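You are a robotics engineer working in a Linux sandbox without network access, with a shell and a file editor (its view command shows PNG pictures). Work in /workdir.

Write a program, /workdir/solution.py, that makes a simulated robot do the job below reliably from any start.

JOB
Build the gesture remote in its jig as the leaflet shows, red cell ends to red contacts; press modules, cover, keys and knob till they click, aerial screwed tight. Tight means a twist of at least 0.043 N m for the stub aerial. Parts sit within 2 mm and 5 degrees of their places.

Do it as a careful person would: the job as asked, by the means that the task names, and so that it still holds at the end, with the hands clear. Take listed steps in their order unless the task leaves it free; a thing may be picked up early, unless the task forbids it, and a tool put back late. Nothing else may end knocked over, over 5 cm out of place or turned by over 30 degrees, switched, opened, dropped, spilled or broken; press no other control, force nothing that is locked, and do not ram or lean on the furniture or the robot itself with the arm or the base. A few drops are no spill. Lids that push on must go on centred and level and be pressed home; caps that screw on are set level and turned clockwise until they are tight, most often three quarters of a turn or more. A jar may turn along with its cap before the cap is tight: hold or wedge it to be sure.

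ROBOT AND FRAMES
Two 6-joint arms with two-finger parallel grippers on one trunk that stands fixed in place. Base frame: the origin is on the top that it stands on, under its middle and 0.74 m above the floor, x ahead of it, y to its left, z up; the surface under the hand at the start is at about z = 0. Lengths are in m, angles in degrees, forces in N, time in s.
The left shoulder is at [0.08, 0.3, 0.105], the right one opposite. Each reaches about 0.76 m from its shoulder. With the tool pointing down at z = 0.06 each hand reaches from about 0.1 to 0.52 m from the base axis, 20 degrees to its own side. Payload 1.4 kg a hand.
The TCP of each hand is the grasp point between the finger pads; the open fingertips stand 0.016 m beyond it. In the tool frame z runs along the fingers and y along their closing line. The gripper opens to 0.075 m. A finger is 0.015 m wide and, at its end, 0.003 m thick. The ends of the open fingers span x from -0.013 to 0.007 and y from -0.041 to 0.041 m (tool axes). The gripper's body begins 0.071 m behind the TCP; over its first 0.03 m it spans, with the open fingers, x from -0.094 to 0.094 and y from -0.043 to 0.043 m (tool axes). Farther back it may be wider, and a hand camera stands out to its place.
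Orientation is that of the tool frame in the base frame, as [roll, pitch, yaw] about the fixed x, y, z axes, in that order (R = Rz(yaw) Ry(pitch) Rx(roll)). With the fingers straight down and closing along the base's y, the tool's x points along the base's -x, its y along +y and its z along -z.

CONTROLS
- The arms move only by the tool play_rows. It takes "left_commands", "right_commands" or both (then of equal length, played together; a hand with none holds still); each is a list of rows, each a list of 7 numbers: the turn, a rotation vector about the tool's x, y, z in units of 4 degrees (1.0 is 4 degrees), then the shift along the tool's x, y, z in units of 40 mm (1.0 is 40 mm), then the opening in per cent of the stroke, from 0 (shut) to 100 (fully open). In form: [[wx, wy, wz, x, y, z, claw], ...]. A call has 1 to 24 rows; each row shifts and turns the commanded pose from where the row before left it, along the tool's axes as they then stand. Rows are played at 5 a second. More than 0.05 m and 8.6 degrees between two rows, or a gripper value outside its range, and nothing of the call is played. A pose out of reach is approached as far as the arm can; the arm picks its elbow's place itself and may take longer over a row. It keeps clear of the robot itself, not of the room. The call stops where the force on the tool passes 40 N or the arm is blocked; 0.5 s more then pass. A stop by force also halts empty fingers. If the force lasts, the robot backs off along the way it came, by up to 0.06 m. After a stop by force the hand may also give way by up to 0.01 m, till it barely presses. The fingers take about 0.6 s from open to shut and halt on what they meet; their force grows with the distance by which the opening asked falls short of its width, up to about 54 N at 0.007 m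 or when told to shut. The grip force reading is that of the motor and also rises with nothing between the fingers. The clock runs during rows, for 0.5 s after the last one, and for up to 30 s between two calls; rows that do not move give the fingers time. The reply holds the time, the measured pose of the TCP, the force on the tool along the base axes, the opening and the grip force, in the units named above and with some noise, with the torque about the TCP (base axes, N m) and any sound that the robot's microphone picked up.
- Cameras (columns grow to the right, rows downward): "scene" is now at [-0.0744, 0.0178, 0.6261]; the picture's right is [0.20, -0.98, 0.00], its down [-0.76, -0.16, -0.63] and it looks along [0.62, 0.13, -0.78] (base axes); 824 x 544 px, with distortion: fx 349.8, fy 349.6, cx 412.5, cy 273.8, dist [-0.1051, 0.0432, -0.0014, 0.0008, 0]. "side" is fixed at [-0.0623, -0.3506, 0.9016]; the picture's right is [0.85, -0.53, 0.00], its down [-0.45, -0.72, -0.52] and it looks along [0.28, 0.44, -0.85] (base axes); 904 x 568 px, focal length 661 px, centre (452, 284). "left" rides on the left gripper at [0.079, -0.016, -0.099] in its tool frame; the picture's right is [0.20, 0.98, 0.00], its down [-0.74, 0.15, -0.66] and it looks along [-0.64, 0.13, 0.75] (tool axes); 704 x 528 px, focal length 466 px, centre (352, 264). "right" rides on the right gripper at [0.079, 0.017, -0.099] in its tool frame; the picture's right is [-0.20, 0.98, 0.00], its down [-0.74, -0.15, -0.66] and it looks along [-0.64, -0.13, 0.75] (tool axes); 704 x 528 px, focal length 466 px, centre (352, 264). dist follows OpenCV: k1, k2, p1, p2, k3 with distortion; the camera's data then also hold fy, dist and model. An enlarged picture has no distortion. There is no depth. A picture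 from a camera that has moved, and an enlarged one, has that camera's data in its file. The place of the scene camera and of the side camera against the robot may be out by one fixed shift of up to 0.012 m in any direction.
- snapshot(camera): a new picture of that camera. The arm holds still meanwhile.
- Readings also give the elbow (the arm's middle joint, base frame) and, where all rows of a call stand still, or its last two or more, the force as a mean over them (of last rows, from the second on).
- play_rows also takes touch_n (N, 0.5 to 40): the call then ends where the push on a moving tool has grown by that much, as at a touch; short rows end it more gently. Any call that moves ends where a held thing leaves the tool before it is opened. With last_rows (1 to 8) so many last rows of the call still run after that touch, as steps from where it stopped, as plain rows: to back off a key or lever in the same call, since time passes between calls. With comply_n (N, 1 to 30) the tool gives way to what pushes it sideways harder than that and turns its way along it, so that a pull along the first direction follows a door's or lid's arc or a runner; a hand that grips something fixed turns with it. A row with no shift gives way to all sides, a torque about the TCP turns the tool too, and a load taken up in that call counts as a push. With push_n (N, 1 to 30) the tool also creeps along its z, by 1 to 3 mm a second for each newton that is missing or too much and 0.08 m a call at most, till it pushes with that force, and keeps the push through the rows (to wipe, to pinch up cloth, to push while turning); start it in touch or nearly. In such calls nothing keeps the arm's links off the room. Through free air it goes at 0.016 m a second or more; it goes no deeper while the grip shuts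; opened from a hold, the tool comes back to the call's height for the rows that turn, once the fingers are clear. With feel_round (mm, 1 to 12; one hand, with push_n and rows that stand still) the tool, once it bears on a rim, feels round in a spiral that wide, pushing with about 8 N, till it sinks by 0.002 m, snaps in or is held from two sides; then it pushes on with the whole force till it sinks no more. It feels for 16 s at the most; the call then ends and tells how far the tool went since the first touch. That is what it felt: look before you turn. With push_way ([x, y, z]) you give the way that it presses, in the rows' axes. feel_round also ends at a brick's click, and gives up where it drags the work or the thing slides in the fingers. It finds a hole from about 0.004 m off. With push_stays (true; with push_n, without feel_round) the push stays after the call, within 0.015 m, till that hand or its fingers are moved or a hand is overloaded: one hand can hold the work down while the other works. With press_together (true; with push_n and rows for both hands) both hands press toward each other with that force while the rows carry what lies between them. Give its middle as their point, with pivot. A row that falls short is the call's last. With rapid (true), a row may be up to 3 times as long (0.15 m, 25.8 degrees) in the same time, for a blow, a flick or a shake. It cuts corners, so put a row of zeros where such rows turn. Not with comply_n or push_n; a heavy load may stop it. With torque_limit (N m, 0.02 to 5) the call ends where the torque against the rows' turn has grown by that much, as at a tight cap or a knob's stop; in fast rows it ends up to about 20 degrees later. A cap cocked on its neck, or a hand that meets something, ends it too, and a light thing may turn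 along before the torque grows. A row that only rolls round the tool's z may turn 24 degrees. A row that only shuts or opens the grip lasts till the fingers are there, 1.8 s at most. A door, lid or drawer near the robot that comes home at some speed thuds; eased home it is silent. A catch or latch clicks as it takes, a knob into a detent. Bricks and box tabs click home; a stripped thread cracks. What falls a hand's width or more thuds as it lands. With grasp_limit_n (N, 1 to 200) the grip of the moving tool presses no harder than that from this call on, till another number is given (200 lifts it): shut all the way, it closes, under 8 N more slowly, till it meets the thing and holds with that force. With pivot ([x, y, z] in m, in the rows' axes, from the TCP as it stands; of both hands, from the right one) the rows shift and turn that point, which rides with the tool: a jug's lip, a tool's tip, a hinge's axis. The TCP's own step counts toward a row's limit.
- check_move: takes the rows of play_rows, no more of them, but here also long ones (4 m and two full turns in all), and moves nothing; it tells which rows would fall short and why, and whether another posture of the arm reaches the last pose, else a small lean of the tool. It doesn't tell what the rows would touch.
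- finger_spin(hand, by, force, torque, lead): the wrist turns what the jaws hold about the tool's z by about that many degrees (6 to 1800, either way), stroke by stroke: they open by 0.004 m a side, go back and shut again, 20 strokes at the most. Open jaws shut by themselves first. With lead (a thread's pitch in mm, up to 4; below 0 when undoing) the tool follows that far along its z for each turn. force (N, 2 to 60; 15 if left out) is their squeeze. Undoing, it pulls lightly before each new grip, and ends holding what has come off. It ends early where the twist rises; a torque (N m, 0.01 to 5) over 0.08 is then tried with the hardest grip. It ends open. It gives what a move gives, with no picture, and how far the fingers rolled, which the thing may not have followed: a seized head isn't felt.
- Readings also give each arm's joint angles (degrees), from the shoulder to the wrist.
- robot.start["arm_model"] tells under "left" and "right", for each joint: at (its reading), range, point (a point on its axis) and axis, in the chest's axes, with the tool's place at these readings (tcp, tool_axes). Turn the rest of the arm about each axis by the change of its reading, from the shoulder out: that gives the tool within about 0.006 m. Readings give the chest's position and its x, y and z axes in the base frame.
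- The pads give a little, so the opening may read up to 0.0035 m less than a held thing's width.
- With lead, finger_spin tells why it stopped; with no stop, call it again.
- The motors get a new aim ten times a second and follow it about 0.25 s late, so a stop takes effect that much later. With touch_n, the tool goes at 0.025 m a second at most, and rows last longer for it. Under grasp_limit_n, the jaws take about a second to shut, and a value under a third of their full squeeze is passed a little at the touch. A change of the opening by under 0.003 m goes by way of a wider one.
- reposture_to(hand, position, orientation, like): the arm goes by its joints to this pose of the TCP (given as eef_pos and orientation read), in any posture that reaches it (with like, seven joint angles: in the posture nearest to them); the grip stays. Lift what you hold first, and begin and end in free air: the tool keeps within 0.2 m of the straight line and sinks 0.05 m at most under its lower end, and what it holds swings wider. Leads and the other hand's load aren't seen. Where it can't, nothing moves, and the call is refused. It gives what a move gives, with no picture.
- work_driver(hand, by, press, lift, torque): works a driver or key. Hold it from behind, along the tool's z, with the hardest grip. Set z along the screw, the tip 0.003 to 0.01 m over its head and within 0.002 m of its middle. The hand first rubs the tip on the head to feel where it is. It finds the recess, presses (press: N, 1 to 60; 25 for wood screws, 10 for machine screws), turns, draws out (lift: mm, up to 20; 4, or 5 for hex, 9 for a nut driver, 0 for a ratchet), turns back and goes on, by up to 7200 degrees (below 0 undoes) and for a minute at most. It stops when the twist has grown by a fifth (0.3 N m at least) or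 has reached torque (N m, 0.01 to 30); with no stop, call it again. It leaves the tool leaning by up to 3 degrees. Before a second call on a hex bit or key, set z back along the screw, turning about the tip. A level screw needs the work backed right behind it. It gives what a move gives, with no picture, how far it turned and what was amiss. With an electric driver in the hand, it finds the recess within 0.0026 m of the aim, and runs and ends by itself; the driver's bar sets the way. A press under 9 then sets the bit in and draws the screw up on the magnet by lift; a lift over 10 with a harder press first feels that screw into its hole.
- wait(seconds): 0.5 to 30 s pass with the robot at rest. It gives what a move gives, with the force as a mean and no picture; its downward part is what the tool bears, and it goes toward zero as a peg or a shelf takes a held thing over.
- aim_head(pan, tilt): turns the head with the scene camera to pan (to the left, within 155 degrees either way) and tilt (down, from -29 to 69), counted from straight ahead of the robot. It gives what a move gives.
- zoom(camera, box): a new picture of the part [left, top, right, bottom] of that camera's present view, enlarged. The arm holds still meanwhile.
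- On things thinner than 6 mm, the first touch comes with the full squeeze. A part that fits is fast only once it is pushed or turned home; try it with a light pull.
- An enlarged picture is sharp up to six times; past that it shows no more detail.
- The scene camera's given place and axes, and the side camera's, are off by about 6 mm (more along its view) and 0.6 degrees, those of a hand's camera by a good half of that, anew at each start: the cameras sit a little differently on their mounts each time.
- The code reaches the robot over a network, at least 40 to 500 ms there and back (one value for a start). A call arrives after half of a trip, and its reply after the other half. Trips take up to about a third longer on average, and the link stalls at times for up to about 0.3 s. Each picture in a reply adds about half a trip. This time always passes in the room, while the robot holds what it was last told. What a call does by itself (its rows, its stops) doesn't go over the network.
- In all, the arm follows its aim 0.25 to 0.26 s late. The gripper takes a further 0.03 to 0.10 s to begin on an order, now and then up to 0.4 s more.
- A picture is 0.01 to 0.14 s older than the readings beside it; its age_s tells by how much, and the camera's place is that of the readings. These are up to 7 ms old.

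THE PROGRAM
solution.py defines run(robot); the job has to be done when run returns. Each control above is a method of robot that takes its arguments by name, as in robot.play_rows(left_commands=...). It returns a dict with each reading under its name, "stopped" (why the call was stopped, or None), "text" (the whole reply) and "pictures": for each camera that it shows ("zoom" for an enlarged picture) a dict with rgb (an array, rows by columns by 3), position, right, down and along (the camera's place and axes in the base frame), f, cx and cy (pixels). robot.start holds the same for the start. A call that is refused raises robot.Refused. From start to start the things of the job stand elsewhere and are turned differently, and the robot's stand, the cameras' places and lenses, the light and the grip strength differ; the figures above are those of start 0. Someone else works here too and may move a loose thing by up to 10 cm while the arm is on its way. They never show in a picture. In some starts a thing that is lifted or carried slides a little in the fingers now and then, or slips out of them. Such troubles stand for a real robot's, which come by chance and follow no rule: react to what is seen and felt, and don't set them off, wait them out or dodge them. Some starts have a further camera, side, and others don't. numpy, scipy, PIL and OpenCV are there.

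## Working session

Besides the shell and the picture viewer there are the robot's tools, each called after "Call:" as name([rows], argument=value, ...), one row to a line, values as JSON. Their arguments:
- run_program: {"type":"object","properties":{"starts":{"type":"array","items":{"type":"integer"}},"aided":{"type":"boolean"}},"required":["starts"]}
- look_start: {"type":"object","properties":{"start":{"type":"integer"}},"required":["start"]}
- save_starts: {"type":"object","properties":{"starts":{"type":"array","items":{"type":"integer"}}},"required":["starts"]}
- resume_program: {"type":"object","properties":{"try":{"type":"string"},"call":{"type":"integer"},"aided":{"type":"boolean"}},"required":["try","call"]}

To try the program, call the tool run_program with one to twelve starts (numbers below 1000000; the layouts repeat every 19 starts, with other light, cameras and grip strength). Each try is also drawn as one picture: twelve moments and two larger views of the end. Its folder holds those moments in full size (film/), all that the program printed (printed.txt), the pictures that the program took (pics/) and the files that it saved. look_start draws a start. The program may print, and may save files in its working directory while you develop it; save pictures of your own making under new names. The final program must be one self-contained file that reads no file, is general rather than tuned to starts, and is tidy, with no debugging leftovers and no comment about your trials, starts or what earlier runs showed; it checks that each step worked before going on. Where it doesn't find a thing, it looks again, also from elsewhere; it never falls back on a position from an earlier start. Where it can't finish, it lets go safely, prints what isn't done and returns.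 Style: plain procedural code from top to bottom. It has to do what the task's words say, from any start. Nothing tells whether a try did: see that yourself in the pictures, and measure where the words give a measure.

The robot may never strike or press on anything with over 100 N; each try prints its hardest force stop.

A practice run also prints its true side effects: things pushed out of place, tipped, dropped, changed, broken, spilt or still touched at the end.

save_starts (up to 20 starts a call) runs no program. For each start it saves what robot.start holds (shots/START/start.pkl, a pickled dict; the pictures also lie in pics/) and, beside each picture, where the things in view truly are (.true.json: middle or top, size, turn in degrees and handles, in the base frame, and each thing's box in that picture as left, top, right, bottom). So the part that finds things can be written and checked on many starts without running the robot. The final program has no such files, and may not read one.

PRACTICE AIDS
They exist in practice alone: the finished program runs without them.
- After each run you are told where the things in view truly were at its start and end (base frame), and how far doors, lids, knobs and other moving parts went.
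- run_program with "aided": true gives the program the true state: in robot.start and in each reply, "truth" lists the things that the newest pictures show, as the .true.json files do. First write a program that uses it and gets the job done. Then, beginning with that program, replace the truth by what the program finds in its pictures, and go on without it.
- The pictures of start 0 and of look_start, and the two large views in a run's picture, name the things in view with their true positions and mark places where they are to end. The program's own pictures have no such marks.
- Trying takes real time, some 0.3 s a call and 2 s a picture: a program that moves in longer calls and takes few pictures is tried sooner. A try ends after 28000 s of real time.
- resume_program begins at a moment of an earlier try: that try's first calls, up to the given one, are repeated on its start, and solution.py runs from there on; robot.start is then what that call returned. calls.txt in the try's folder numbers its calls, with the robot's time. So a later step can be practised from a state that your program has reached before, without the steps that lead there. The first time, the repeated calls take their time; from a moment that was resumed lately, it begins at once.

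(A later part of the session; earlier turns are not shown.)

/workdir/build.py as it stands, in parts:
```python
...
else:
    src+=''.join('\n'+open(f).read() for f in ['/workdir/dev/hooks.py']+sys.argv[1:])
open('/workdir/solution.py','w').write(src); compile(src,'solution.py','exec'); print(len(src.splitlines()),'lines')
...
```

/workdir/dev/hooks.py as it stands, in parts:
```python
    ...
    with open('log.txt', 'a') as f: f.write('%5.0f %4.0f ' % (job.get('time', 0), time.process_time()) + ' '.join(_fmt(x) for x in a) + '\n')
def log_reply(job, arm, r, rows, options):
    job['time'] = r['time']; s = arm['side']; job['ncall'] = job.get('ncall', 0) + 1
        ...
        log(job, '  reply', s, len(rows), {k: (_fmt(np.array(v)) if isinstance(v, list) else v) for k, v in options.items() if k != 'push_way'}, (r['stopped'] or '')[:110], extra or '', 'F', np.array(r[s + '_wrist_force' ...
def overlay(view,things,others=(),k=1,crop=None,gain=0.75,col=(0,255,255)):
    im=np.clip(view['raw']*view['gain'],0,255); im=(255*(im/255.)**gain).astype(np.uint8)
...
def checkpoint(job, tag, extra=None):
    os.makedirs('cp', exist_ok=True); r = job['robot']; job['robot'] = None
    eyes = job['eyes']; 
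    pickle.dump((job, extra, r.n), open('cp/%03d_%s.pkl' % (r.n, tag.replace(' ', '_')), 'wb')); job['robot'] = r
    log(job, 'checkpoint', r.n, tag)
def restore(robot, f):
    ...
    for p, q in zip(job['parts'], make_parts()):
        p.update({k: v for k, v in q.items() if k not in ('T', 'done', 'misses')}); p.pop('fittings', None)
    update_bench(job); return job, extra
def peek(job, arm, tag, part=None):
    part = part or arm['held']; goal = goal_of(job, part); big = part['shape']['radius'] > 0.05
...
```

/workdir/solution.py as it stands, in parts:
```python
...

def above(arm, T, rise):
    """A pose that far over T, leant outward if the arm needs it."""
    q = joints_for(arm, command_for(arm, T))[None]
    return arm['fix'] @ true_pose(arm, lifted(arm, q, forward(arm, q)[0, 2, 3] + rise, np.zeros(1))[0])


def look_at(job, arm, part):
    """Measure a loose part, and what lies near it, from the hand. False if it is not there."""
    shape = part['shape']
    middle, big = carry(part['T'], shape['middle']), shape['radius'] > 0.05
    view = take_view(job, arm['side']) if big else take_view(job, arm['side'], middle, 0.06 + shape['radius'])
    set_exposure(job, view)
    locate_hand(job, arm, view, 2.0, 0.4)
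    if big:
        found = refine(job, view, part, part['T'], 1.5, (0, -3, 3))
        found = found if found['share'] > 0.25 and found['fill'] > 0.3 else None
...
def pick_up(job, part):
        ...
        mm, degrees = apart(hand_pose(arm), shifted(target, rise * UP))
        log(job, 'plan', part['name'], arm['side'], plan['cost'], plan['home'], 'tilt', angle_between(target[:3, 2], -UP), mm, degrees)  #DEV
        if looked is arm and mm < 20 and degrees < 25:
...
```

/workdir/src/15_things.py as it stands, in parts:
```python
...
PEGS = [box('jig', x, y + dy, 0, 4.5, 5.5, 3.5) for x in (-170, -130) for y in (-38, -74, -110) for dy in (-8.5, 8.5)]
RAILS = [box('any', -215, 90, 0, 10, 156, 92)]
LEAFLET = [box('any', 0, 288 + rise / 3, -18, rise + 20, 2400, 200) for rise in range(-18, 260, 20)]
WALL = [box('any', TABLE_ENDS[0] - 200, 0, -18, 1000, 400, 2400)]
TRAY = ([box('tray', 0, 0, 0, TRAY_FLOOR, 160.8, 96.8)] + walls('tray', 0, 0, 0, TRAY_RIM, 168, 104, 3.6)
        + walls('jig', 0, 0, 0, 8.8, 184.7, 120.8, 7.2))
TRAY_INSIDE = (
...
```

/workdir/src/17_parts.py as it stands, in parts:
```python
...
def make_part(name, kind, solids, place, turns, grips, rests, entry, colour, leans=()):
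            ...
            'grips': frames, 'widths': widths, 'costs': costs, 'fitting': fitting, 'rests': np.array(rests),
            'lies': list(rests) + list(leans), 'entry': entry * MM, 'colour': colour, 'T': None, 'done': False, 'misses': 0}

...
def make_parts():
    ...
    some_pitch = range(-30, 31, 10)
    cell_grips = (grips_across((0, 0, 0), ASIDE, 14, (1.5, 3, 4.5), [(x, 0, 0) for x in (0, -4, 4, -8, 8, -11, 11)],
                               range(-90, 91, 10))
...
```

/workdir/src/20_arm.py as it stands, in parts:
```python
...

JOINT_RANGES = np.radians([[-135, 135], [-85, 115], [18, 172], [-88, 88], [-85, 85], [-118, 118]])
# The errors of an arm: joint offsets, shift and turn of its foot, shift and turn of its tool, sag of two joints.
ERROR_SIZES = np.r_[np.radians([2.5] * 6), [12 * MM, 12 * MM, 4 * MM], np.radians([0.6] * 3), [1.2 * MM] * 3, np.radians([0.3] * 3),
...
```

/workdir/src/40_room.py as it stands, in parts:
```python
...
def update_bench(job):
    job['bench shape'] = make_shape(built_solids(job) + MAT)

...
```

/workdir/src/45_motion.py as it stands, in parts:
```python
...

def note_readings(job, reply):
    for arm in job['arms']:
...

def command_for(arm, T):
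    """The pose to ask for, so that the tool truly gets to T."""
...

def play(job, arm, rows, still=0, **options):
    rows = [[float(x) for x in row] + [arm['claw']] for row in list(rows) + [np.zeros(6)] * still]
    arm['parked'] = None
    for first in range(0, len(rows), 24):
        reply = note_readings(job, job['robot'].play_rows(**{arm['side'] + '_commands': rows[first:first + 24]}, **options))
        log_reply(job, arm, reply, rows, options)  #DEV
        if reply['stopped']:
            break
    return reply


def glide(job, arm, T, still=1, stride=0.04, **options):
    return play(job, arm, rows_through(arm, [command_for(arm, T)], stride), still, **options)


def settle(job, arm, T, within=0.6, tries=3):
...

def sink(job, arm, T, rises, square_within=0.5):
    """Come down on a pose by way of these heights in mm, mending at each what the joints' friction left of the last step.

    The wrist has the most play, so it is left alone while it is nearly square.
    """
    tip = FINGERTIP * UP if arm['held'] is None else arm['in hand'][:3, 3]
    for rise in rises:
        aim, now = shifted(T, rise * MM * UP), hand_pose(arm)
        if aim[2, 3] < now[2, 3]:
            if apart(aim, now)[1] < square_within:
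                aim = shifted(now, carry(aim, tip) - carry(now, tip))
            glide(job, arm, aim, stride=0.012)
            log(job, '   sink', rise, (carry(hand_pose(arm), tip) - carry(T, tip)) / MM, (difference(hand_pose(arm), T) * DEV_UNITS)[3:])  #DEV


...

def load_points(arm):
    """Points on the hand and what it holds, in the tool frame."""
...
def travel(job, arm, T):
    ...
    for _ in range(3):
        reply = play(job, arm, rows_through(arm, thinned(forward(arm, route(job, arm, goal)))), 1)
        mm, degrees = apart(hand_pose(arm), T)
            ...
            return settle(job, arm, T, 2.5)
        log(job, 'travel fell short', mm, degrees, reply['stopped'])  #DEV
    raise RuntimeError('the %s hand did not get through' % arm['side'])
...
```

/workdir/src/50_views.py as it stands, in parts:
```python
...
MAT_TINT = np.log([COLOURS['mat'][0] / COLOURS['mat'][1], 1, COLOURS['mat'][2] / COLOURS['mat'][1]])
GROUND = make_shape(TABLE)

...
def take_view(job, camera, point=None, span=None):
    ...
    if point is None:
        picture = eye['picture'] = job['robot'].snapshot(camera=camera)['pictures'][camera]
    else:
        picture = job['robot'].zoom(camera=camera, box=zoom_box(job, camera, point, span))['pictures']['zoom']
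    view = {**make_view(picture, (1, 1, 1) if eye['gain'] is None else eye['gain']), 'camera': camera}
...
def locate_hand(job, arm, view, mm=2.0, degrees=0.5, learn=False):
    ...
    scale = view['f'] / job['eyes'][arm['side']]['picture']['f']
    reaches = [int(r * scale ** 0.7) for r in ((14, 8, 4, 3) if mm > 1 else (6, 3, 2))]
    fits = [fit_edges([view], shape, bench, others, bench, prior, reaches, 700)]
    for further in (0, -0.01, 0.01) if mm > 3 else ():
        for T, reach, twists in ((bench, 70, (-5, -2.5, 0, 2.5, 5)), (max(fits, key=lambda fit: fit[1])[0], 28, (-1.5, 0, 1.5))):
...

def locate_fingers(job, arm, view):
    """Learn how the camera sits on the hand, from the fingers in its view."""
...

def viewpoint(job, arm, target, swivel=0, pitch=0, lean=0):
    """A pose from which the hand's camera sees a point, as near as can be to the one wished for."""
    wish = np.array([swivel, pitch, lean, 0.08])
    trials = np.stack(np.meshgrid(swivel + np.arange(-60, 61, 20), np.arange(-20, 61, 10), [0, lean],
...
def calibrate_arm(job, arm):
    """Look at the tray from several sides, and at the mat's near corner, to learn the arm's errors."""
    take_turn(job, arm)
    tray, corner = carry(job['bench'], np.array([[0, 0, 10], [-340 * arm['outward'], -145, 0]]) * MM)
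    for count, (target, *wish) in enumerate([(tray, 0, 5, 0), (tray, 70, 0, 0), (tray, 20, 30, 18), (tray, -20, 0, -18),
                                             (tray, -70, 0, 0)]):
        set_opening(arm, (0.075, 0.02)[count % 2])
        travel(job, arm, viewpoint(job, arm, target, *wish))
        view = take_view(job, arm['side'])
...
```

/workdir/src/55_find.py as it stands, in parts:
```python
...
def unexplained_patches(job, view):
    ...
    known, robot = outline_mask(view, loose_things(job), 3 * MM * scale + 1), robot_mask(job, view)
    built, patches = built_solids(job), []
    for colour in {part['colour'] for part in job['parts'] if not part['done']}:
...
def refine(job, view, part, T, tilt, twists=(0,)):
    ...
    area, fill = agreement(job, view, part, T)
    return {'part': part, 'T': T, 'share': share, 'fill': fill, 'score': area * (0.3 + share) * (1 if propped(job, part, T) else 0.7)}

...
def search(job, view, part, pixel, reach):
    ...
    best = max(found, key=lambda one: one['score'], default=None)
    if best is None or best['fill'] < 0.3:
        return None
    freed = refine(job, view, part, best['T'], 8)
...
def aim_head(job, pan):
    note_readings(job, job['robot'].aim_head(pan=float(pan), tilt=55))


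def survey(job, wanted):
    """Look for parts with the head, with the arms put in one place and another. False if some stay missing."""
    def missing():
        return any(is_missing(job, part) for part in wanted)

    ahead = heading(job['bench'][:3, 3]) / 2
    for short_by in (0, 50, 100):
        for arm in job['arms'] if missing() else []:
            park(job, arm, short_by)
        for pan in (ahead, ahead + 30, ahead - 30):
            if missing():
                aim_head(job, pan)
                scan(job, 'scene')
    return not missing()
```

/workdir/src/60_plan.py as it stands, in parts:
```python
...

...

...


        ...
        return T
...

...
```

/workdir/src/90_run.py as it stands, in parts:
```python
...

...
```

View /tmp/a.png

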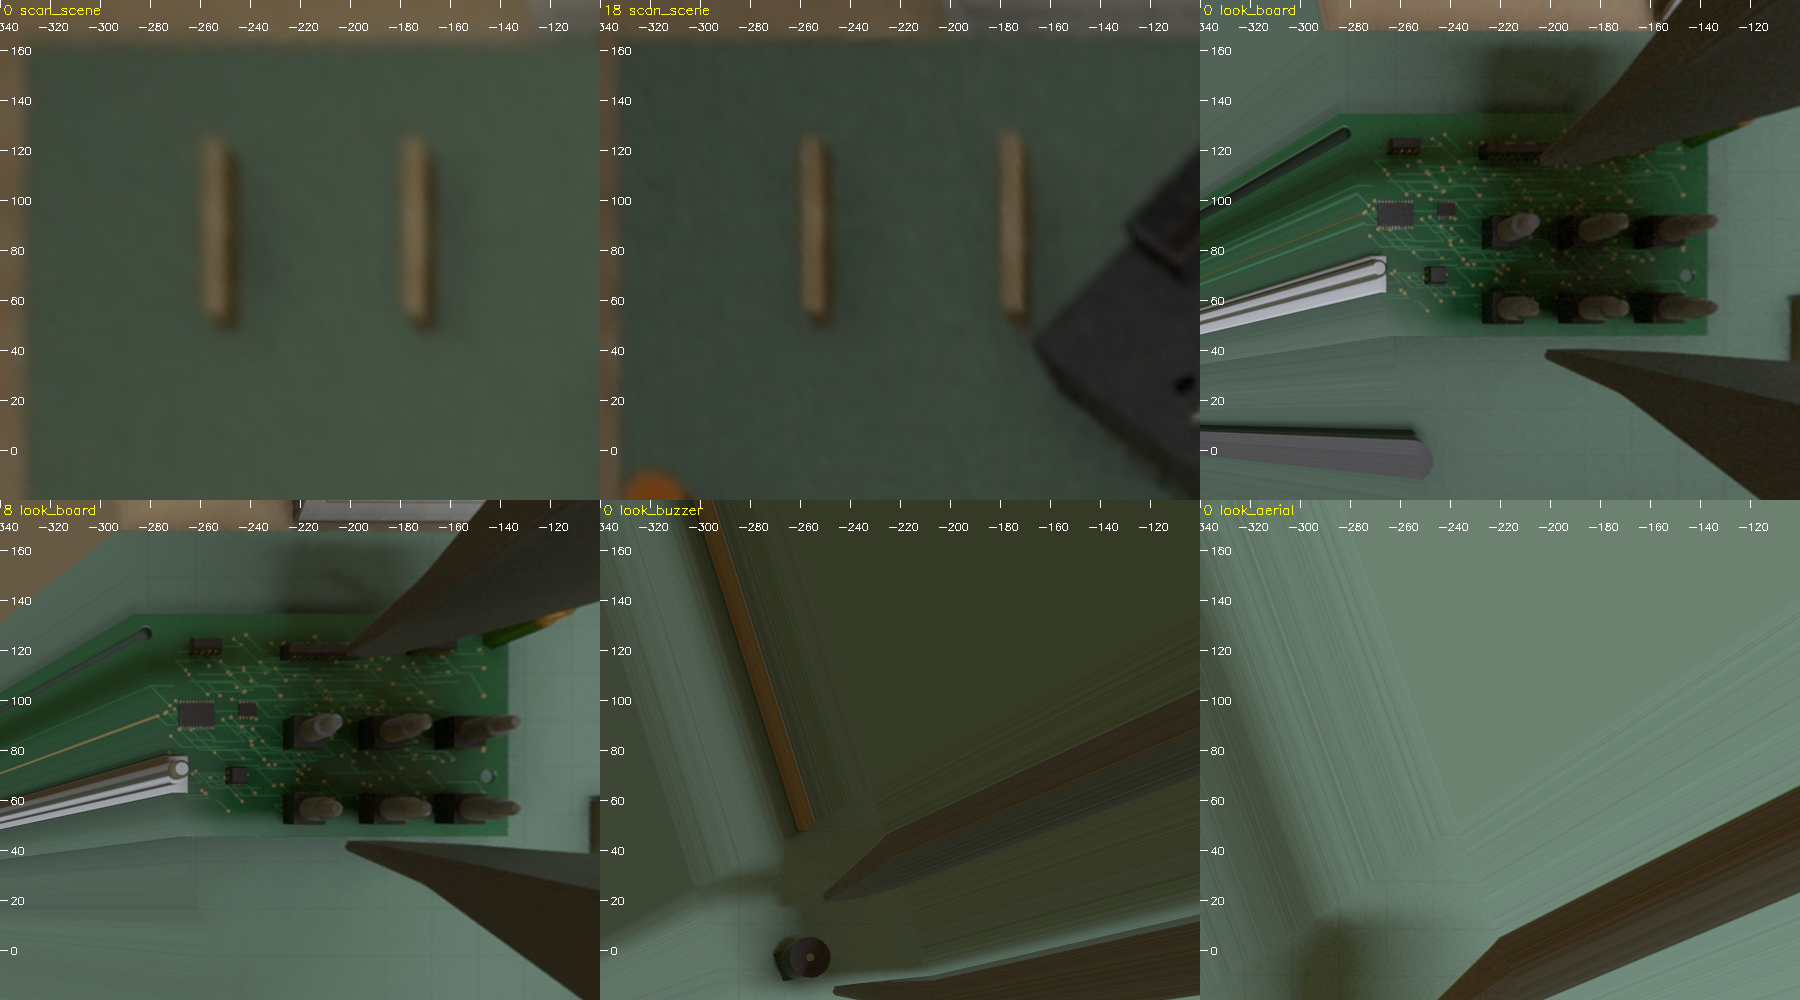

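```bash
cd /workdir; rm -rf runs/*/pics; cp -r src old/src_011; cat dev/ed.py; cat > /tmp/e.py <<'E'
import sys; sys.path.insert(0,'/workdir/dev')
from ed import *
sub('src/15_things.py',"RAILS = [box('any', -215, 90, 0, 10, 156, 92)]","RAILS = [box('jig', x, 90, 0, 10, 8, 70) for x in (-255, -175)]")
sub('src/15_things.py',"""TRAY = ([box('tray', 0, 0, 0, TRAY_FLOOR, 160.8, 96.8)] + walls('tray', 0, 0, 0, TRAY_RIM, 168, 104, 3.6)
        + walls('jig', 0, 0, 0, 8.8, 184.7, 120.8, 7.2))""","""JIG = walls('jig', 0, 0, 0, 8.8, 184.7, 120.8, 7.2)
TRAY = [box('tray', 0, 0, 0, TRAY_FLOOR, 160.8, 96.8)] + walls('tray', 0, 0, 0, TRAY_RIM, 168, 104, 3.6)""")
sub('src/40_room.py',"    job['bench shape'] = make_shape(built_solids(job) + MAT)","    job['remote shape'], job['bench shape'] = make_shape(built_solids(job)), make_shape(built_solids(job) + JIG + MAT)")
sub('src/17_parts.py',"'colour': colour, 'T': None, 'done': False, 'misses': 0}","'colour': colour, 'T': None, 'done': False, 'tries': 0}")
sub('src/17_parts.py',"[(x, 0, 0) for x in (0, -4, 4, -8, 8, -11, 11)]","[(x, 0, 0) for x in (0, -5, 5, -10, 10, -14.5, 14.5)]")
sub('src/20_arm.py',"[-88, 88], [-85, 85]","[-87, 87], [-85, 85]")
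sub('src/20_arm.py',"# The errors of an arm:","JOINT_PLAY = np.radians([0.08, 0.3, 0.22, 0.45, 0.42, 0.45])\n# The errors of an arm:")
f='src/45_motion.py'
cut(f,"def note_readings","def command_for",'''def note_reply(job, reply):
    for arm in job['arms']:
        arm['read'], arm['opening'] = reading(reply, arm['side']), reply[arm['side'] + '_grip_width']
    job['clicks'] += any(sound in str(reply.get('heard')) for sound in ('snap', 'click'))
    log_reply(job, reply)  #DEV
    return reply


''')
cut(f,"def play(","def glide",'''def play(job, arm, rows, still=0, **options):
    """Play rows, and make sure that nothing was lost or run into on the way."""
    rows = [[float(x) for x in row] + [arm['claw']] for row in list(rows) + [np.zeros(6)] * still]
    arm['parked'] = None
    for first in range(0, len(rows), 24):
        reply = note_reply(job, job['robot'].play_rows(**{arm['side'] + '_commands': rows[first:first + 24]}, **options))
        part = arm['held']
        if part is not None and ('left the tool' in str(reply['stopped']) or arm['opening'] < arm['held width'] - 5 * MM):
            arm['held'] = None
            raise RuntimeError('the %s slipped from the fingers' % part['name'])
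        if reply['stopped'] and 'touch_n' not in options:
            raise RuntimeError('the %s hand was stopped' % arm['side'])


''')
sub(f,"    return play(job, arm, rows_through(arm, [command_for(arm, T)], stride), still, **options)","    play(job, arm, rows_through(arm, [command_for(arm, T)], stride), still, **options)")
sub(f,'''def sink(job, arm, T, rises, square_within=0.5):
    """Come down on a pose by way of these heights in mm, mending at each what the joints' friction left of the last step.

    The wrist has the most play, so it is left alone while it is nearly square.
    """
    tip = FINGERTIP * UP if arm['held'] is None else arm['in hand'][:3, 3]
    for rise in rises:
        aim, now = shifted(T, rise * MM * UP), hand_pose(arm)
        if aim[2, 3] < now[2, 3]:
            if apart(aim, now)[1] < square_within:
                aim = shifted(now, carry(aim, tip) - carry(now, tip))
            glide(job, arm, aim, stride=0.012)
            log(job, '   sink', rise, (carry(hand_pose(arm), tip) - carry(T, tip)) / MM, (difference(hand_pose(arm), T) * DEV_UNITS)[3:])  #DEV
''','''def miss(arm, T):
    """How far the fingertips, or what they hold, are from where the tool pose T would have them, in mm."""
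    tip = FINGERTIP * UP if arm['held'] is None else arm['in hand'][:3, 3]
    return (carry(hand_pose(arm), tip) - carry(T, tip)) / MM


def sink(job, arm, T, rises, square_within=0.5):
    """Come down on a pose by way of these heights in mm, mending at each what the joints' friction left of the last step.

    The wrist has the most play, so it is left alone while it is nearly square.
    """
    for rise in rises:
        aim, now = shifted(T, rise * MM * UP), hand_pose(arm)
        if miss(arm, aim)[2] > 0:
            glide(job, arm, shifted(now, -miss(arm, aim) * MM) if apart(aim, now)[1] < square_within else aim, stride=0.012)
            log(job, '   sink', rise, miss(arm, T), (difference(hand_pose(arm), T) * DEV_UNITS)[3:])  #DEV
''')
sub(f,'''def load_points(arm):''','''def above(arm, T, rise):
    """A pose that far over T, leant outward if the arm needs it."""
    q = joints_for(arm, command_for(arm, T))[None]
    return arm['fix'] @ true_pose(arm, lifted(arm, q, forward(arm, q)[0, 2, 3] + rise, np.zeros(1))[0])


def lift(job, arm, rise):
    """Rise straight out of a tight place: the joints that turn back are led through their play at once."""
    q = joints_for(arm, arm['read'])
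    goal = joints_for(arm, command_for(arm, above(arm, hand_pose(arm), rise)))
    lead = np.clip(goal - q, -1.5 * JOINT_PLAY, 1.5 * JOINT_PLAY)
    play(job, arm, rows_through(arm, forward(arm, np.linspace(q, goal, int(rise / 0.008) + 2)[1:] + lead)), 1)


def load_points(arm):''')
sub(f,"        reply = play(job, arm, rows_through(arm, thinned(forward(arm, route(job, arm, goal)))), 1)","        play(job, arm, rows_through(arm, thinned(forward(arm, route(job, arm, goal)))), 1)")
sub(f,"mm, degrees, reply['stopped'])  #DEV","mm, degrees)  #DEV")
f='src/50_views.py'
sub(f,"job['robot'].snapshot(camera=camera)['pictures'][camera]","note_reply(job, job['robot'].snapshot(camera=camera))['pictures'][camera]")
sub(f,"job['robot'].zoom(camera=camera, box=zoom_box(job, camera, point, span))['pictures']['zoom']","note_reply(job, job['robot'].zoom(camera=camera, box=zoom_box(job, camera, point, span)))['pictures']['zoom']")
sub(f,"((14, 8, 4, 3) if mm > 1 else (6, 3, 2))","(14, 8, 4, 3)")
sub(f,"if mm > 3 else ():","if learn else ():")
sub(f,'''def locate_fingers(''','''def locate_remote(job, arm, view, hidden=()):
    """Correct a hand's place by the remote alone, which has a little play in its jig."""
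    bench = job['bench']
    others = [(SURROUND, bench), (GROUND, bench)] + loose_things(job, arm['held']) + held_things(arm) + list(hidden)
    scale = view['f'] / job['eyes'][arm['side']]['picture']['f']
    T, share, _ = fit_edges([view], job['remote shape'], bench, others, bench, spread([0.7, 0.7, 0.3], [0.15, 0.15, 0.5]),
                            [int(r * scale ** 0.7) for r in (5, 3, 2)], 700)
    log(job, 'remote', share, difference(T, bench) * DEV_UNITS)  #DEV
    if share > 0.25:
        arm['fix'] = bench @ inverse(T) @ arm['fix']
        aim_view(job, view)


def locate_fingers(''')
sub(f,"GROUND = make_shape(TABLE)","GROUND, SURROUND = make_shape(TABLE), make_shape(JIG + MAT)")
sub(f,"def viewpoint(job, arm, target, swivel=0, pitch=0, lean=0):","def viewpoint(job, arm, target, swivel=0, pitch=0, lean=0, distance=0.08):")
sub(f,"wish = np.array([swivel, pitch, lean, 0.08])","wish = np.array([swivel, pitch, lean, distance])")
sub(f,'''    """Look at the tray from several sides, and at the mat's near corner, to learn the arm's errors."""
    take_turn(job, arm)
    tray, corner = carry(job['bench'], np.array([[0, 0, 10], [-340 * arm['outward'], -145, 0]]) * MM)
    for count, (target, *wish) in enumerate([(tray, 0, 5, 0), (tray, 70, 0, 0), (tray, 20, 30, 18), (tray, -20, 0, -18),
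                                             (tray, -70, 0, 0)]):
        set_opening(arm, (0.075, 0.02)[count % 2])
        travel(job, arm, viewpoint(job, arm, target, *wish))''','''    """Look at the tray from several sides to learn the arm's errors."""
    take_turn(job, arm)
    for count, wish in enumerate([(0, 5, 0), (70, 0, 0), (20, 30, 18), (-20, 0, -18), (-70, 0, 0)]):
        set_opening(arm, (0.075, 0.02)[count % 2])
        travel(job, arm, viewpoint(job, arm, carry(job['bench'], 0.01 * UP), *wish))''')
f='src/55_find.py'
sub(f,"note_readings(job, job['robot'].aim_head","note_reply(job, job['robot'].aim_head")
sub(f,"    built, patches = built_solids(job), []","    built, patches = built_solids(job) + JIG, []")
sub(f,"""    return {'part': part, 'T': T, 'share': share, 'fill': fill, 'score': area * (0.3 + share) * (1 if propped(job, part, T) else 0.7)}""",
"""    score = (area + 0.5 * (shape['radius'] / MM) ** 2 * share) * (0.3 + share) * (1 if propped(job, part, T) else 0.7)
    return {'part': part, 'T': T, 'share': share, 'fill': fill, 'score': score}""")
sub(f,"    if best is None or best['fill'] < 0.3:\n","    if best is None or (best['fill'] < 0.3 and best['share'] < 0.5):\n")
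cut(f,"def survey(",None,'''def survey(job, wanted):
    """Look for parts with the head, with the arms put in one place and another. False if some stay missing."""
    ahead = heading(job['bench'][:3, 3]) / 2
    for short_by in (0, 50, 100):
        for pan in (ahead, ahead + 30, ahead - 30):
            if any(is_missing(job, part) for part in wanted):
                for arm in job['arms']:
                    park(job, arm, short_by)
                aim_head(job, pan)
                scan(job, 'scene')
    return not any(is_missing(job, part) for part in wanted)


def comb(job, part):
    """Look for a part with the hands' cameras, over the whole bench and from several sides."""
    spots = [job['bench'][:3, 3] * [1, 1, 0]] + [np.array([x, y, 0]) for y in (0.15, 0.4, -0.15, -0.4) for x in (0.42, 0.17)]
    for swivel in (0, 80, -80):
        for spot in spots:
            arm = job['arms'][int(spot[1] < 0)]
            if is_missing(job, part) and on_table(job, spot - [0.05, 0, 0]):
                take_turn(job, arm)
                set_opening(arm, 0.075)
                try:
                    travel(job, arm, viewpoint(job, arm, spot, swivel, 0, 0, 0.2))
                except RuntimeError:
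                    continue
                scan(job, arm['side'])


def seek(job, part):
    """Find a part that is not where it was: from where the hand stands, then with the head, then with both hands."""
    for arm in job['arms']:
        if arm['parked'] is None:
            scan(job, arm['side'])
    if not survey(job, [part]):
        comb(job, part)
    if is_missing(job, part):
        part['tries'] += 2
        raise RuntimeError('the %s was not found' % part['name'])


''')
f='src/60_plan.py'
sub(f,"PICK_GAP, RELEASE_GAP = 2.5 * MM, 1.5 * MM","PICK_GAP, RELEASE_GAP, CELL_DROP = 2.5 * MM, 2.0 * MM, 5 * MM")
sub(f,'''    return job['bench'] @ part['place']
''','''    return job['bench'] @ part['place']


def release_pose(job, part):
    """Where a part is let go: a cell a little over its cradle, which has no room for fingers; all else in its place."""
    return shifted(goal_of(job, part), CELL_DROP * (part['kind'] == 'cell') * UP)
''')
sub(f,"grip_costs(job, part, goal_of(job, part), True)","grip_costs(job, part, release_pose(job, part), True)")
E
python /tmp/e.py
cat > src/70_skills.py <<'E'
# ---------------------------------------------------------------- taking, carrying and setting down

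GRIP_FORCE = 40


def look_at(job, arm, part):
    """Measure a loose part from the hand. False if it is not there."""
    shape = part['shape']
    middle, big = carry(part['T'], shape['middle']), shape['radius'] > 0.05
    view = take_view(job, arm['side']) if big else take_view(job, arm['side'], middle, 0.06 + shape['radius'])
    set_exposure(job, view)
    locate_hand(job, arm, view, [2.0, 2.0, 0.2], 0.1)
    if big:
        found = max((refine(job, view, part, part['T'], tilt, (0, -3, 3)) for tilt in (1.5, 5)), key=lambda one: one['share'])
        found = found if found['share'] > 0.25 and found['fill'] > 0.3 else None
    else:
        found = search(job, view, part, project(view, middle), 0.022)
    log_view(job, 'look ' + part['name'], view, [(shape, found['T'])] if found else [], name=part['name'], before=part['T'])  #DEV
    log(job, 'look', part['name'], found and (found['share'], found['fill']), found and (carry(found['T'], shape['middle']) - middle) / MM, found and angle_between(found['T'][:3, 2], UP), found and lowest(part, found['T']) / MM)  #DEV
    part['T'] = found['T'] if found else None
    if found:
        gap = min((lowest(part, part['T']) - level for level in (0.0, MAT_TOP)), key=abs)
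        if gap < 4 * MM:
            sight = carry(part['T'], shape['middle']) - view['T'][:3, 3]
            arm['fix'], part['T'] = [shifted(T, -gap * sight / sight[2]) for T in (arm['fix'], part['T'])]
    return found is not None


def widest_gap(job, part, T, width, gaps):
    """The first of the gaps, in mm beside a part, that leaves the fingers clear of other things; else the last."""
    charts = surroundings(job, T[:3, 3], part)
    return MM * next((gap for gap in gaps if crowding(charts, T[None], np.array([width]), gap * MM)[0] < 1), gaps[-1])


def let_go(job, arm, gap, rise=0.03):
    set_opening(arm, arm['held width'] + 2 * gap)
    arm['held'] = None
    play(job, arm, [], 2)
    lift(job, arm, rise)


def hover(job, part):
    """Plan a grip, and bring the hand over the part till what it sees there no longer changes the plan."""
    looked = None
    for count in range(6):
        plan = plan_part(job, part, looked if count > 2 else None)
        arm, target = plan['arm'], plan['from'] @ part['grips'][plan['grip']]
        rise = max(0.03, carry(part['T'], part['shape']['corners'])[:, 2].max() + 0.015 - (target[2, 3] - FINGERTIP))
        mm, degrees = apart(hand_pose(arm), above(arm, target, rise))
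        log(job, 'plan', part['name'], arm['side'], plan['cost'], plan['home'], 'tilt', angle_between(target[:3, 2], -UP), mm, degrees)  #DEV
        if looked is arm and mm < 20 and degrees < 25:
            return plan, target, rise
        take_turn(job, arm)
        set_opening(arm, part['widths'][plan['grip']] + 0.012)
        travel(job, arm, above(arm, target, rise))
        if not look_at(job, arm, part):
            raise RuntimeError('the %s is not where it was' % part['name'])
        looked = arm
    raise RuntimeError('found no steady way to grip the %s' % part['name'])


def pick_up(job, part):
    """Take a part, and give the plan for it."""
    plan, target, rise = hover(job, part)
    arm, width = plan['arm'], part['widths'][plan['grip']]
    gap = widest_gap(job, part, target, width, (5, 3.5, 2.5))
    set_opening(arm, width + 2 * gap)
    settle(job, arm, above(arm, target, rise), 2.0, 1)
    sink(job, arm, target, (rise / MM - 8, 14, 9, 4, 0), 0.8)
    if miss(arm, target)[2] > 1.5:
        sink(job, arm, target, [0], 0.8)
    if np.linalg.norm(miss(arm, target)) > 3.5:
        lift(job, arm, 0.03)
        raise RuntimeError('the fingers did not get round the %s' % part['name'])
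    arm['claw'], arm['held width'] = 0.0, width
    play(job, arm, [], 3, grasp_limit_n=GRIP_FORCE)
    log(job, 'grip', width / MM, arm['opening'] / MM, miss(arm, target), 'gap', gap / MM)  #DEV
    if not -4 * MM < arm['opening'] - width < 2.5 * MM:
        arm['held width'] = max(width, arm['opening'])
        let_go(job, arm, gap)
        raise RuntimeError('the fingers missed the %s' % part['name'])
    off = carry(inverse(hand_pose(arm)), target[:3, 3]) * [1, 0, 1]
    arm['held'], arm['in hand'], arm['taken at'] = part, pose(off) @ inverse(part['grips'][plan['grip']]), hand_pose(arm)
    arm['taken level'], part['T'] = lowest(part, part['T']), None
    lift(job, arm, 0.03)
    return plan


def look_in_hand(job, arm, mm=2.0):
    """Measure how the held part lies in the fingers; where it has slid, search more widely."""
    part = arm['held']
    shape, big = part['shape'], part['shape']['radius'] > 0.05
    for slide, pitches in ((mm, [0]), (4.0, [0, -12, 12, -25, 25, -40, 40])):
        middle = carry(hand_pose(arm) @ arm['in hand'], shape['middle'])
        view = take_view(job, arm['side'], None if big else middle, 0.014 + 0.004 * slide + 1.6 * shape['radius'])
        hand, others, size, fits = hand_pose(arm), bench_things(job), view['f'] / 0.14 * MM, []
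        pads, axes = carry(hand, 0.012 * UP), np.kron(np.eye(2), hand[:3, :3])
        for pitch in pitches:
            guess = nudged(hand @ arm['in hand'], np.r_[0, 0, 0, hand[:3, 1] * np.radians(pitch / (1 + 2 * big))], pads)
            weights = weights_from(axes @ spread([slide, 0.8, slide], [1.5, 2.5 * slide, 1.5]) @ axes.T, pads - guess[:3, 3])
            T = coarse_align(view, shape, guess, others, int(2.5 * slide * size))
            fits.append(fit_edges([view], shape, T, others, guess, weights, [max(2, int(r * size)) for r in (1.8, 1.0, 0.5, 0.4)]))
        T, share, _ = max(fits, key=lambda fit: fit[1] * (1 if fit is fits[0] else 0.92))
        log(job, 'in hand', part['name'], share, difference(inverse(hand) @ T, arm['in hand']) * DEV_UNITS, 'w', arm['opening'] / MM)  #DEV
        log_view(job, 'hand ' + part['name'], view, [(shape, T)] + view['in front'])  #DEV
        if share > (0.42 if len(pitches) == 1 else 0.22):
            arm['in hand'] = inverse(hand) @ T
            return


def set_down(job, arm, T, level):
    """Set the held part down with the tool at about T, on a surface at that level."""
    part = arm['held']
    travel(job, arm, above(arm, T, 0.03))
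    look_in_hand(job, arm)
    T = shifted(T, UP * (level - lowest(part, T @ arm['in hand'])))
    sink(job, arm, T, (15, 6), 1.0)
    glide(job, arm, T, touch_n=6)
    part['T'] = hand_pose(arm) @ arm['in hand']
    let_go(job, arm, widest_gap(job, part, hand_pose(arm), arm['held width'], (6, 4, 2.5)))
    look_at(job, arm, part)


def put_back(job):
    """Set whatever a hand still holds down where it was taken from."""
    for arm in job['arms']:
        if arm['held'] is not None:
            set_down(job, arm, arm['taken at'], arm['taken level'])


E
cat > src/75_fit.py <<'E'
# ---------------------------------------------------------------- fitting parts, and checking them

CLICKING = ('module', 'cover', 'key', 'knob')
AIM_OFFSETS = np.array([(0, 0, 0), (0, 0, 0), (0.9, 0, 0), (-0.9, 0, 0), (0, 0.9, 0), (0, -0.9, 0)]) * MM
CAUGHT_ABOVE = {'module': 4.4, 'key': 3.2, 'knob': 4.4, 'aerial': 5.5}
COVER_PRESSES = [(7, -18), (-38, -8), (37, -18)]
AERIAL_TWIST = 0.06


def tool_for(arm, goal, like):
    """The tool pose that puts the held part at the goal; a round part is turned so that the tool stands as in like."""
    turns = arm['held']['turns']
    if len(turns) > 12:
        turns = pose(R=rotation(np.arange(720)[:, None] * rotation_vector(turns[1, :3, :3]) / 30))
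    tools = goal @ turns @ inverse(arm['in hand'])
    return tools[apart(tools, like)[1].argmin()]


def look_at_remote(job, arm, hidden=()):
    view = take_view(job, arm['side'])
    set_exposure(job, view)
    locate_hand(job, arm, view)
    locate_remote(job, arm, view, hidden)
    log_view(job, 'aim', view, [(job['remote shape'], job['bench'])])  #DEV
    return view


def aim_part(job, arm, like, mm):
    """The tool's pose that puts the held part where it is to be let go, by the hand's own view of both."""
    part = arm['held']
    look_at_remote(job, arm)
    look_in_hand(job, arm, mm)
    T = tool_for(arm, release_pose(job, part), like)
    fit = crowding(surroundings(job, T[:3, 3], part), T[None], np.array([arm['held width']]), MM)[0]
    log(job, 'fit cost', fit, apart(T, like))  #DEV
    if joint_room(joints_to_reach(arm, T)) < 0 or (not np.isfinite(fit) and max(apart(T, like)) > 2.5):
        raise RuntimeError('the %s lies awkwardly in the fingers' % part['name'])
    return T


def push(job, arm, force):
    down = hand_pose(arm)[:3, :3].T @ -UP
    play(job, arm, [], 8, push_n=force, push_way=[float(x) for x in down])


def lower_cell(job, arm, T):
    """The flat end goes in first with room to spare, and is then drawn up to its contact so that the nub clears the other."""
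    redward = goal_of(job, arm['held'])[:3, 0] * MM
    sink(job, arm, shifted(T, 0.9 * redward), (11, 9, 7.5, 3.8))
    sink(job, arm, shifted(T, -1.3 * redward), (2.6, 1.5, 0), 3)


def enter(job, arm, like):
    """Lower the held part into its place; where it catches on the rim, draw back and aim anew."""
    part = arm['held']
    kind, entry = part['kind'], (part['entry'] - CELL_DROP * (part['kind'] == 'cell')) / MM
    square, clear = 0.2 if part['shape']['radius'] > 0.05 else 0.5, 38 if kind == 'cover' else entry + 12
    travel(job, arm, above(arm, like, (clear + 5) * MM))
    checkpoint(job, 'over ' + part['name'], like)  #DEV
    for offset in AIM_OFFSETS:
        T = aim_part(job, arm, like, 2.0)
        settle(job, arm, above(arm, T, (clear + 3) * MM), 1.5, 2)
        sink(job, arm, T, (clear, clear - 3, 24, 17, entry + 6), square)
        T = aim_part(job, arm, like, 0.8)
        if np.linalg.norm(miss(arm, T)[:2]) > 4:
            lift(job, arm, (clear - entry) * MM)
            continue
        if kind == 'cell':
            lower_cell(job, arm, T)
        else:
            T = shifted(T, turn(UP, heading(T[:3, 0])) @ offset)
            sink(job, arm, T, entry + np.array([4, 2.7, 1.6]), square)
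            for rise in (0.9, 0.2):
                if np.linalg.norm(miss(arm, T)[:2]) > 0.5:
                    sink(job, arm, T, [entry + rise], square)
            log(job, 'over', part['name'], miss(arm, T), offset / MM)  #DEV
            glide(job, arm, shifted(hand_pose(arm), -(miss(arm, T)[2] + 0.5) * MM * UP), 3, 0.003)
        log(job, 'lowered', part['name'], miss(arm, T))  #DEV
        log_truth(job, part, arm)  #DEV
        if miss(arm, T)[2] < CAUGHT_ABOVE.get(kind, np.inf):
            return
        lift(job, arm, (clear + 3 - miss(arm, T)[2]) * MM)
    raise RuntimeError('the %s did not go in' % part['name'])


def look_at_place(job, arm, part):
    """Measure a part that was let go at its place. Gives how far its farthest corner is off, in mm."""
    shape, goal = part['shape'], goal_of(job, part)
    part['T'] = goal
    view = look_at_remote(job, arm)
    if shape['radius'] < 0.05:
        view = take_view(job, arm['side'], carry(goal, shape['middle']), 0.03 + 1.6 * shape['radius'])
    others, size, fits = bench_things(job), view['f'] / 0.15 * MM, []
    for rise in (0, 0.5, 1):
        guess = shifted(goal, rise * part['entry'] * UP)
        T = coarse_align(view, shape, guess, others, int(3 * size)) if rise else guess
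        weights = weights_from(spread([1.5, 1.5, 0.5 + rise], [3 + 5 * rise, 3 + 5 * rise, 3]), guess[:3, :3] @ shape['middle'])
        fits.append(fit_edges([view], shape, T, others, guess, weights, [max(2, int(r * size)) for r in (1.8, 1.0, 0.5, 0.4)]))
    T, share, _ = max(fits, key=lambda fit: fit[1] * (1 if fit is fits[0] else 0.9))
    part['T'], off = T, np.linalg.norm(carry(T, shape['corners']) - carry(goal, shape['corners']), axis=1).max() / MM
    log(job, 'placed', part['name'], np.array([100 * fit[1] for fit in fits]), difference(T, goal) * DEV_UNITS, 'off', off)  #DEV
    log_view(job, 'placed ' + part['name'], view, [(shape, T)])  #DEV
    log_truth(job, part)  #DEV
    return off if share > 0.25 else np.inf


def press(job, arm, part, spot):
    """Press on a part's top with the shut fingertips, till it clicks."""
    top = COVER_HEIGHT * MM if part['kind'] == 'cover' else part['shape']['high'][2]
    point, R = carry(goal_of(job, part), np.r_[np.array(spot) * MM, top]), hand_pose(arm)[:3, :3]
    T, clicks = pose(point - R @ [1.5 * MM, 0, FINGERTIP], R), job['clicks']
    arm['claw'] = 0.0
    play(job, arm, [], 3)
    settle(job, arm, above(arm, T, 0.022), 1.5, 2)
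    sink(job, arm, T, (17, 13, 9, 5), 1.0)
    glide(job, arm, shifted(hand_pose(arm), -miss(arm, T)[2] * MM * UP), 1, 0.003)
    for force in (10, 18, 26):
        if job['clicks'] == clicks:
            push(job, arm, force)
            log(job, 'pressed', force, miss(arm, T), job['clicks'] - clicks)  #DEV
    set_opening(arm, 0.004)
    lift(job, arm, 0.02)
    set_opening(arm, 0.04)
    lift(job, arm, 0.012)


def screw_on(job, arm):
    """Turn the aerial clockwise till it is tight. False if it never gets so."""
    push(job, arm, 4)
    checkpoint(job, 'set aerial')  #DEV
    for _ in range(2):
        reply = note_reply(job, job['robot'].finger_spin(hand=arm['side'], by=1440, force=15, torque=AERIAL_TWIST, lead=0.8))
        log(job, 'spin', reply['stopped'], reply['text'][reply['text'].find('right_elbow'):], reply[arm['side'] + '_torque'], arm['opening'])  #DEV
        if 'twist' in reply['text']:
            return True
    return False


def fit_part(job, arm, like):
    """Set the held part in its place, make it fast, and check that it is."""
    part, clicks = arm['held'], job['clicks']
    kind = part['kind']
    enter(job, arm, like)
    fast = kind not in CLICKING and (kind != 'aerial' or screw_on(job, arm))
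    for force in (7, 11, 16) if kind in CLICKING else [4] if kind == 'board' else []:
        if job['clicks'] == clicks:
            push(job, arm, force)
            log(job, 'pushed', force, miss(arm, tool_for(arm, goal_of(job, part), like)), job['clicks'] - clicks)  #DEV
    if kind == 'aerial':
        let_go(job, arm, 0.02, 0.075)
    else:
        gap = widest_gap(job, part, hand_pose(arm), arm['held width'], (5, 4, 3, 2.5, 2))
        log(job, 'release gap', gap / MM)  #DEV
        let_go(job, arm, gap)
    off = look_at_place(job, arm, part)
    for spot in COVER_PRESSES if kind == 'cover' else [(0, 0)] * 2 if kind in CLICKING else []:
        if job['clicks'] == clicks and off < part['entry'] / MM + 3:
            press(job, arm, part, spot)
            off = look_at_place(job, arm, part)
    if not ((kind in CLICKING and (job['clicks'] > clicks or off < 1.5)) or (fast and off < (4 if kind == 'aerial' else 2.2))):
        raise RuntimeError('the %s does not sit right' % part['name'])
    log(job, 'DONE', part['name'], 'clicks', job['clicks'] - clicks, 'off', off)  #DEV
    part['done'] = True
    update_bench(job)


E
python - <<'E'
import sys; sys.path.insert(0,'/workdir/dev')
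from ed import *
f='src/60_plan.py'
sub(f,"def plan_part(job, part):","def plan_part(job, part, only=None):")
sub(f,"    costs = picks + 1.5 * places + part['costs']\n","    picks[[only is not None and arm is not only for arm in job['arms']]] += 5\n    costs = picks + 1.5 * places + part['costs']\n")
f='src/90_run.py'
sub(f,"'parts': make_parts(),\n","'parts': make_parts(), 'clicks': 0,\n")
cut(f,"def begin",None,'''MOST_TRIES = 9


def make_job(robot):
    start = robot.start
    job = {'robot': robot, 'arms': [make_arm(start, side) for side in ('left', 'right')], 'parts': make_parts(), 'clicks': 0,
           'eyes': {name: {'picture': picture, 'gain': None, 'fix': np.eye(4)} for name, picture in start['pictures'].items()}}
    update_bench(job)
    return job


def get_ready(job):
    """Find the jig, swing the arms aside, find the parts and calibrate the arms."""
    for pan in (None, 0, 25, -25):
        if pan is not None:
            aim_head(job, pan)
        if find_bench(job):
            break
    else:
        raise RuntimeError('the jig was not found')
    mark_out(job)
    for arm in job['arms']:
        q = joints_for(arm, arm['read'])
        raised = lifted(arm, q[None], 0.2, np.array([0.02]))[0]
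        way = np.vstack([np.linspace(q, raised, 6), np.linspace(raised, joints_for(arm, rest_pose(arm, arm['rest'])), 24)])
        play(job, arm, rows_through(arm, thinned(forward(arm, way))))
        arm['parked'] = arm['rest']
    aim_head(job, heading(job['bench'][:3, 3]) / 2)
    find_bench(job)
    survey(job, job['parts'])
    for arm in job['arms']:
        calibrate_arm(job, arm)
    checkpoint(job, 'calibrated')  #DEV


def handle(job, part):
    """Take a part once: to its place, or to where it can be gripped better."""
    put_back(job)
    if part['T'] is None:
        seek(job, part)
    plan = pick_up(job, part)
    tool = plan['to'] @ part['grips'][plan['grip']]
    if plan['home']:
        fit_part(job, plan['arm'], tool)
    else:
        set_down(job, plan['arm'], tool, lowest(part, plan['to']))


def build(job):
    """Work through the leaflet's steps; one that cannot be finished ends the work."""
    for kind in ('cell', 'board', 'module', 'cover', 'key', 'knob', 'aerial'):
        while left := [part for part in job['parts'] if part['kind'] == kind and not part['done']]:
            part = min(left, key=lambda part: part['tries'] // 3)
            if part['tries'] >= MOST_TRIES:
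                raise RuntimeError('gave up on the %s' % part['name'])
            part['tries'] += 1
            try:
                handle(job, part)
            except (RuntimeError, ValueError, job['robot'].Refused) as trouble:
                print('Trying again: %s.' % trouble)
                log_trouble(job, trouble)  #DEV
            checkpoint(job, 'after ' + part['name'])  #DEV


def clear_away(job):
    """Leave both hands empty and clear of the work."""
    for _ in range(3):
        try:
            put_back(job)
            for arm in job['arms']:
                if 'rest' in arm:
                    park(job, arm)
            return
        except (RuntimeError, ValueError, job['robot'].Refused) as trouble:
            print('While clearing away: %s.' % trouble)


def run(robot):
    robot = Counting(robot)  #DEV
    job = make_job(robot)
    try:
        get_ready(job)
        build(job)
    except (RuntimeError, ValueError, robot.Refused) as trouble:
        print('Stopped: %s.' % trouble)
        log_trouble(job, trouble)  #DEV
    clear_away(job)
    left = [part['name'] for part in job['parts'] if not part['done']]
    print('Not fitted: %s.' % ', '.join(left) if left else 'The remote is built.')
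    log_end(job)  #DEV
''')
f='dev/hooks.py'
cut(f,"def log_reply","def overlay",'''def log_reply(job, r):
    job['time'] = r['time']
    known = ('stopped', 'text', 'time', 'pictures', 'truth', 'chest position', 'chest axes', 'head pan, tilt', 'stops so far')
    extra = {k: v for k, v in r.items() if k not in known and not k.startswith('stopped') and not k.startswith(('left_', 'right_')) and 'allow a turn' not in k}
    if r['stopped'] or extra:
        log(job, '  reply', job['robot'].n, (r['stopped'] or '')[:110], extra or '', 'F', np.array(r['left_wrist_force']), np.array(r['right_wrist_force']))
def log_trouble(job, e):
    import traceback
    log(job, 'ERR', job['robot'].n, e, '' if type(e) is RuntimeError else traceback.format_exc())
def log_end(job):
    import resource
    log(job, 'END', job['robot'].n, [p['name'] for p in job['parts'] if not p['done']], 'MB', resource.getrusage(resource.RUSAGE_SELF).ru_maxrss // 1000)
    take = job['robot'].zoom(camera='scene', box=zoom_box(job, 'scene', carry(job['bench'], 0.04 * UP), 0.17)) if 'bench' in job else None
    if take: cv2.imwrite('end_zoom.jpg', take['pictures']['zoom']['rgb'][..., ::-1]); json.dump(take.get('truth', []), open('end_truth.json', 'w'))
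''')
cut(f,"def peek","NAMES=",'''def log_truth(job, part, arm=None):
    if 'truth' not in job['robot'].start: return
    m = carry(goal_of(job, part), part['shape']['middle'])
    if arm:
        view = take_view(job, arm['side'], m, 0.07); log_view(job, 'lowered ' + part['name'], view, [(part['shape'], goal_of(job, part))])
    ts = [t for t in job['robot'].last.get('truth', []) if tname(t) == part['name']]
    if ts:
        t = min(ts, key=lambda t: np.linalg.norm(t['centre'] - m))
        log(job, '   truth', part['name'], (np.array(t['centre']) - m) / MM, 'yaw', t['yaw'], 'tilt', t['tilt'], 'z', np.array(t['foot_top_z']) / MM - 18)
''')
sub(f,"if k not in ('T', 'done', 'misses')","if k not in ('T', 'done', 'tries')")
sub(f,"    eyes = job['eyes']; \n    pickle.dump((job, extra, r.n),","    slim = {**job, 'parts': job['parts']}\n    pickle.dump((slim, extra, r.n),")
E
python build.py; ls -la runs/011_start0/cp | head -5; du -sh runs/011_start0; python dev/t13.py 0 18
```

```text
def sub(f,a,b,n=1):
    f='/workdir/src/'+f; s=open(f).read(); assert a in s,(f,a); open(f,'w').write(s.replace(a,b) if n==0 else s.replace(a,b,n))
def cut(f,a,b,new):
    f='/workdir/src/'+f; s=open(f).read(); i=s.index(a); j=s.index(b,i+1) if b else len(s); open(f,'w').write(s[:i]+new+s[j:])
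2046 lines
UNDEFINED lift in let_go
UNDEFINED above in hover
UNDEFINED above in hover
UNDEFINED above in pick_up
UNDEFINED miss in pick_up
UNDEFINED miss in pick_up
UNDEFINED lift in pick_up
UNDEFINED miss in pick_up
UNDEFINED lift in pick_up
UNDEFINED above in set_down
UNDEFINED locate_remote in look_at_remote
UNDEFINED release_pose in aim_part
UNDEFINED CELL_DROP in enter
UNDEFINED above in enter
UNDEFINED above in enter
UNDEFINED miss in enter
UNDEFINED lift in enter
UNDEFINED miss in enter
UNDEFINED miss in enter
UNDEFINED miss in enter
UNDEFINED miss in enter
UNDEFINED miss in enter
UNDEFINED lift in enter
UNDEFINED miss in enter
UNDEFINED above in press
UNDEFINED miss in press
UNDEFINED miss in press
UNDEFINED lift in press
UNDEFINED lift in press
UNDEFINED note_reply in screw_on
UNDEFINED miss in fit_part
total 333068
drwxr-xr-x 2 agent agent     4096 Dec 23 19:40 .
drwxr-xr-x 5 agent agent     4096 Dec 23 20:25 ..
-rw-r--r-- 1 agent agent  7393142 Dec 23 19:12 052_calibrated.pkl
-rw-r--r-- 1 agent agent  7611395 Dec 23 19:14 093_over_cell.pkl
361M	runs/011_start0
0 7s cell l7.2(10,10)>0 l3.5(0,0) | cell l1.0(0,0) | cell l7.3(0,0) | board l0.0(0,0) | screen l2.3(20,20) | tilt m r3.7(0,0)>0 l0.3(0,0) | radio  l5.0(0,0)>0 l1.0(0,0) | buzzer l0.4(0,0) | cover r3.3(0,0)>0 l0.3(0,0) | blue k l0.8(0,0) | purple l0.8(0,0) | yellow l1.2(10,10) | green  l0.6(0,0) | red ke l0.5(0,0) | white  l0.4(0,0) | knob l0.8(0,0) | aerial l0.3(0,0)
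18 3s cell l3.9(0,0) | cell l1.1(10,10) | cell l8.3(0,0) | board l0.0(0,0) | screen l0.7(0,0) | tilt m l0.8(0,0) | radio  r1.1(10,10) | buzzer r2.0(20,20) | cover r1.8(20,20) | blue k l1.1(0,0) | purple r0.9(10,10) | yellow r0.4(0,0) | green  r8.8(40,40)>0 l0.3(0,0) | red ke r0.4(0,0) | white  l0.4(0,0) | knob l0.3(0,0) | aerial l2.0(0,0)Traceback (most recent call last):
  File "/tmp/e.py", line 3, in <module>
    sub('src/15_things.py',"RAILS = [box('any', -215, 90, 0, 10, 156, 92)]","RAILS = [box('jig', x, 90, 0, 10, 8, 70) for x in (-255, -175)]")
    ~~~^^^^^^^^^^^^^^^^^^^^^^^^^^^^^^^^^^^^^^^^^^^^^^^^^^^^^^^^^^^^^^^^^^^^^^^^^^^^^^^^^^^^^^^^^^^^^^^^^^^^^^^^^^^^^^^^^^^^^^^^^^^^^^^^^^^^^^^
  File "/workdir/dev/ed.py", line 2, in sub
    f='/workdir/src/'+f; s=open(f).read(); assert a in s,(f,a); open(f,'w').write(s.replace(a,b) if n==0 else s.replace(a,b,n))
                           ~~~~^^^
FileNotFoundError: [Errno 2] No such file or directory: '/workdir/src/src/15_things.py'
Traceback (most recent call last):
  File "<stdin>", line 4, in <module>
  File "/workdir/dev/ed.py", line 2, in sub
    f='/workdir/src/'+f; s=open(f).read(); assert a in s,(f,a); open(f,'w').write(s.replace(a,b) if n==0 else s.replace(a,b,n))
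                           ~~~~^^^
FileNotFoundError: [Errno 2] No such file or directory: '/workdir/src/src/60_plan.py'
```

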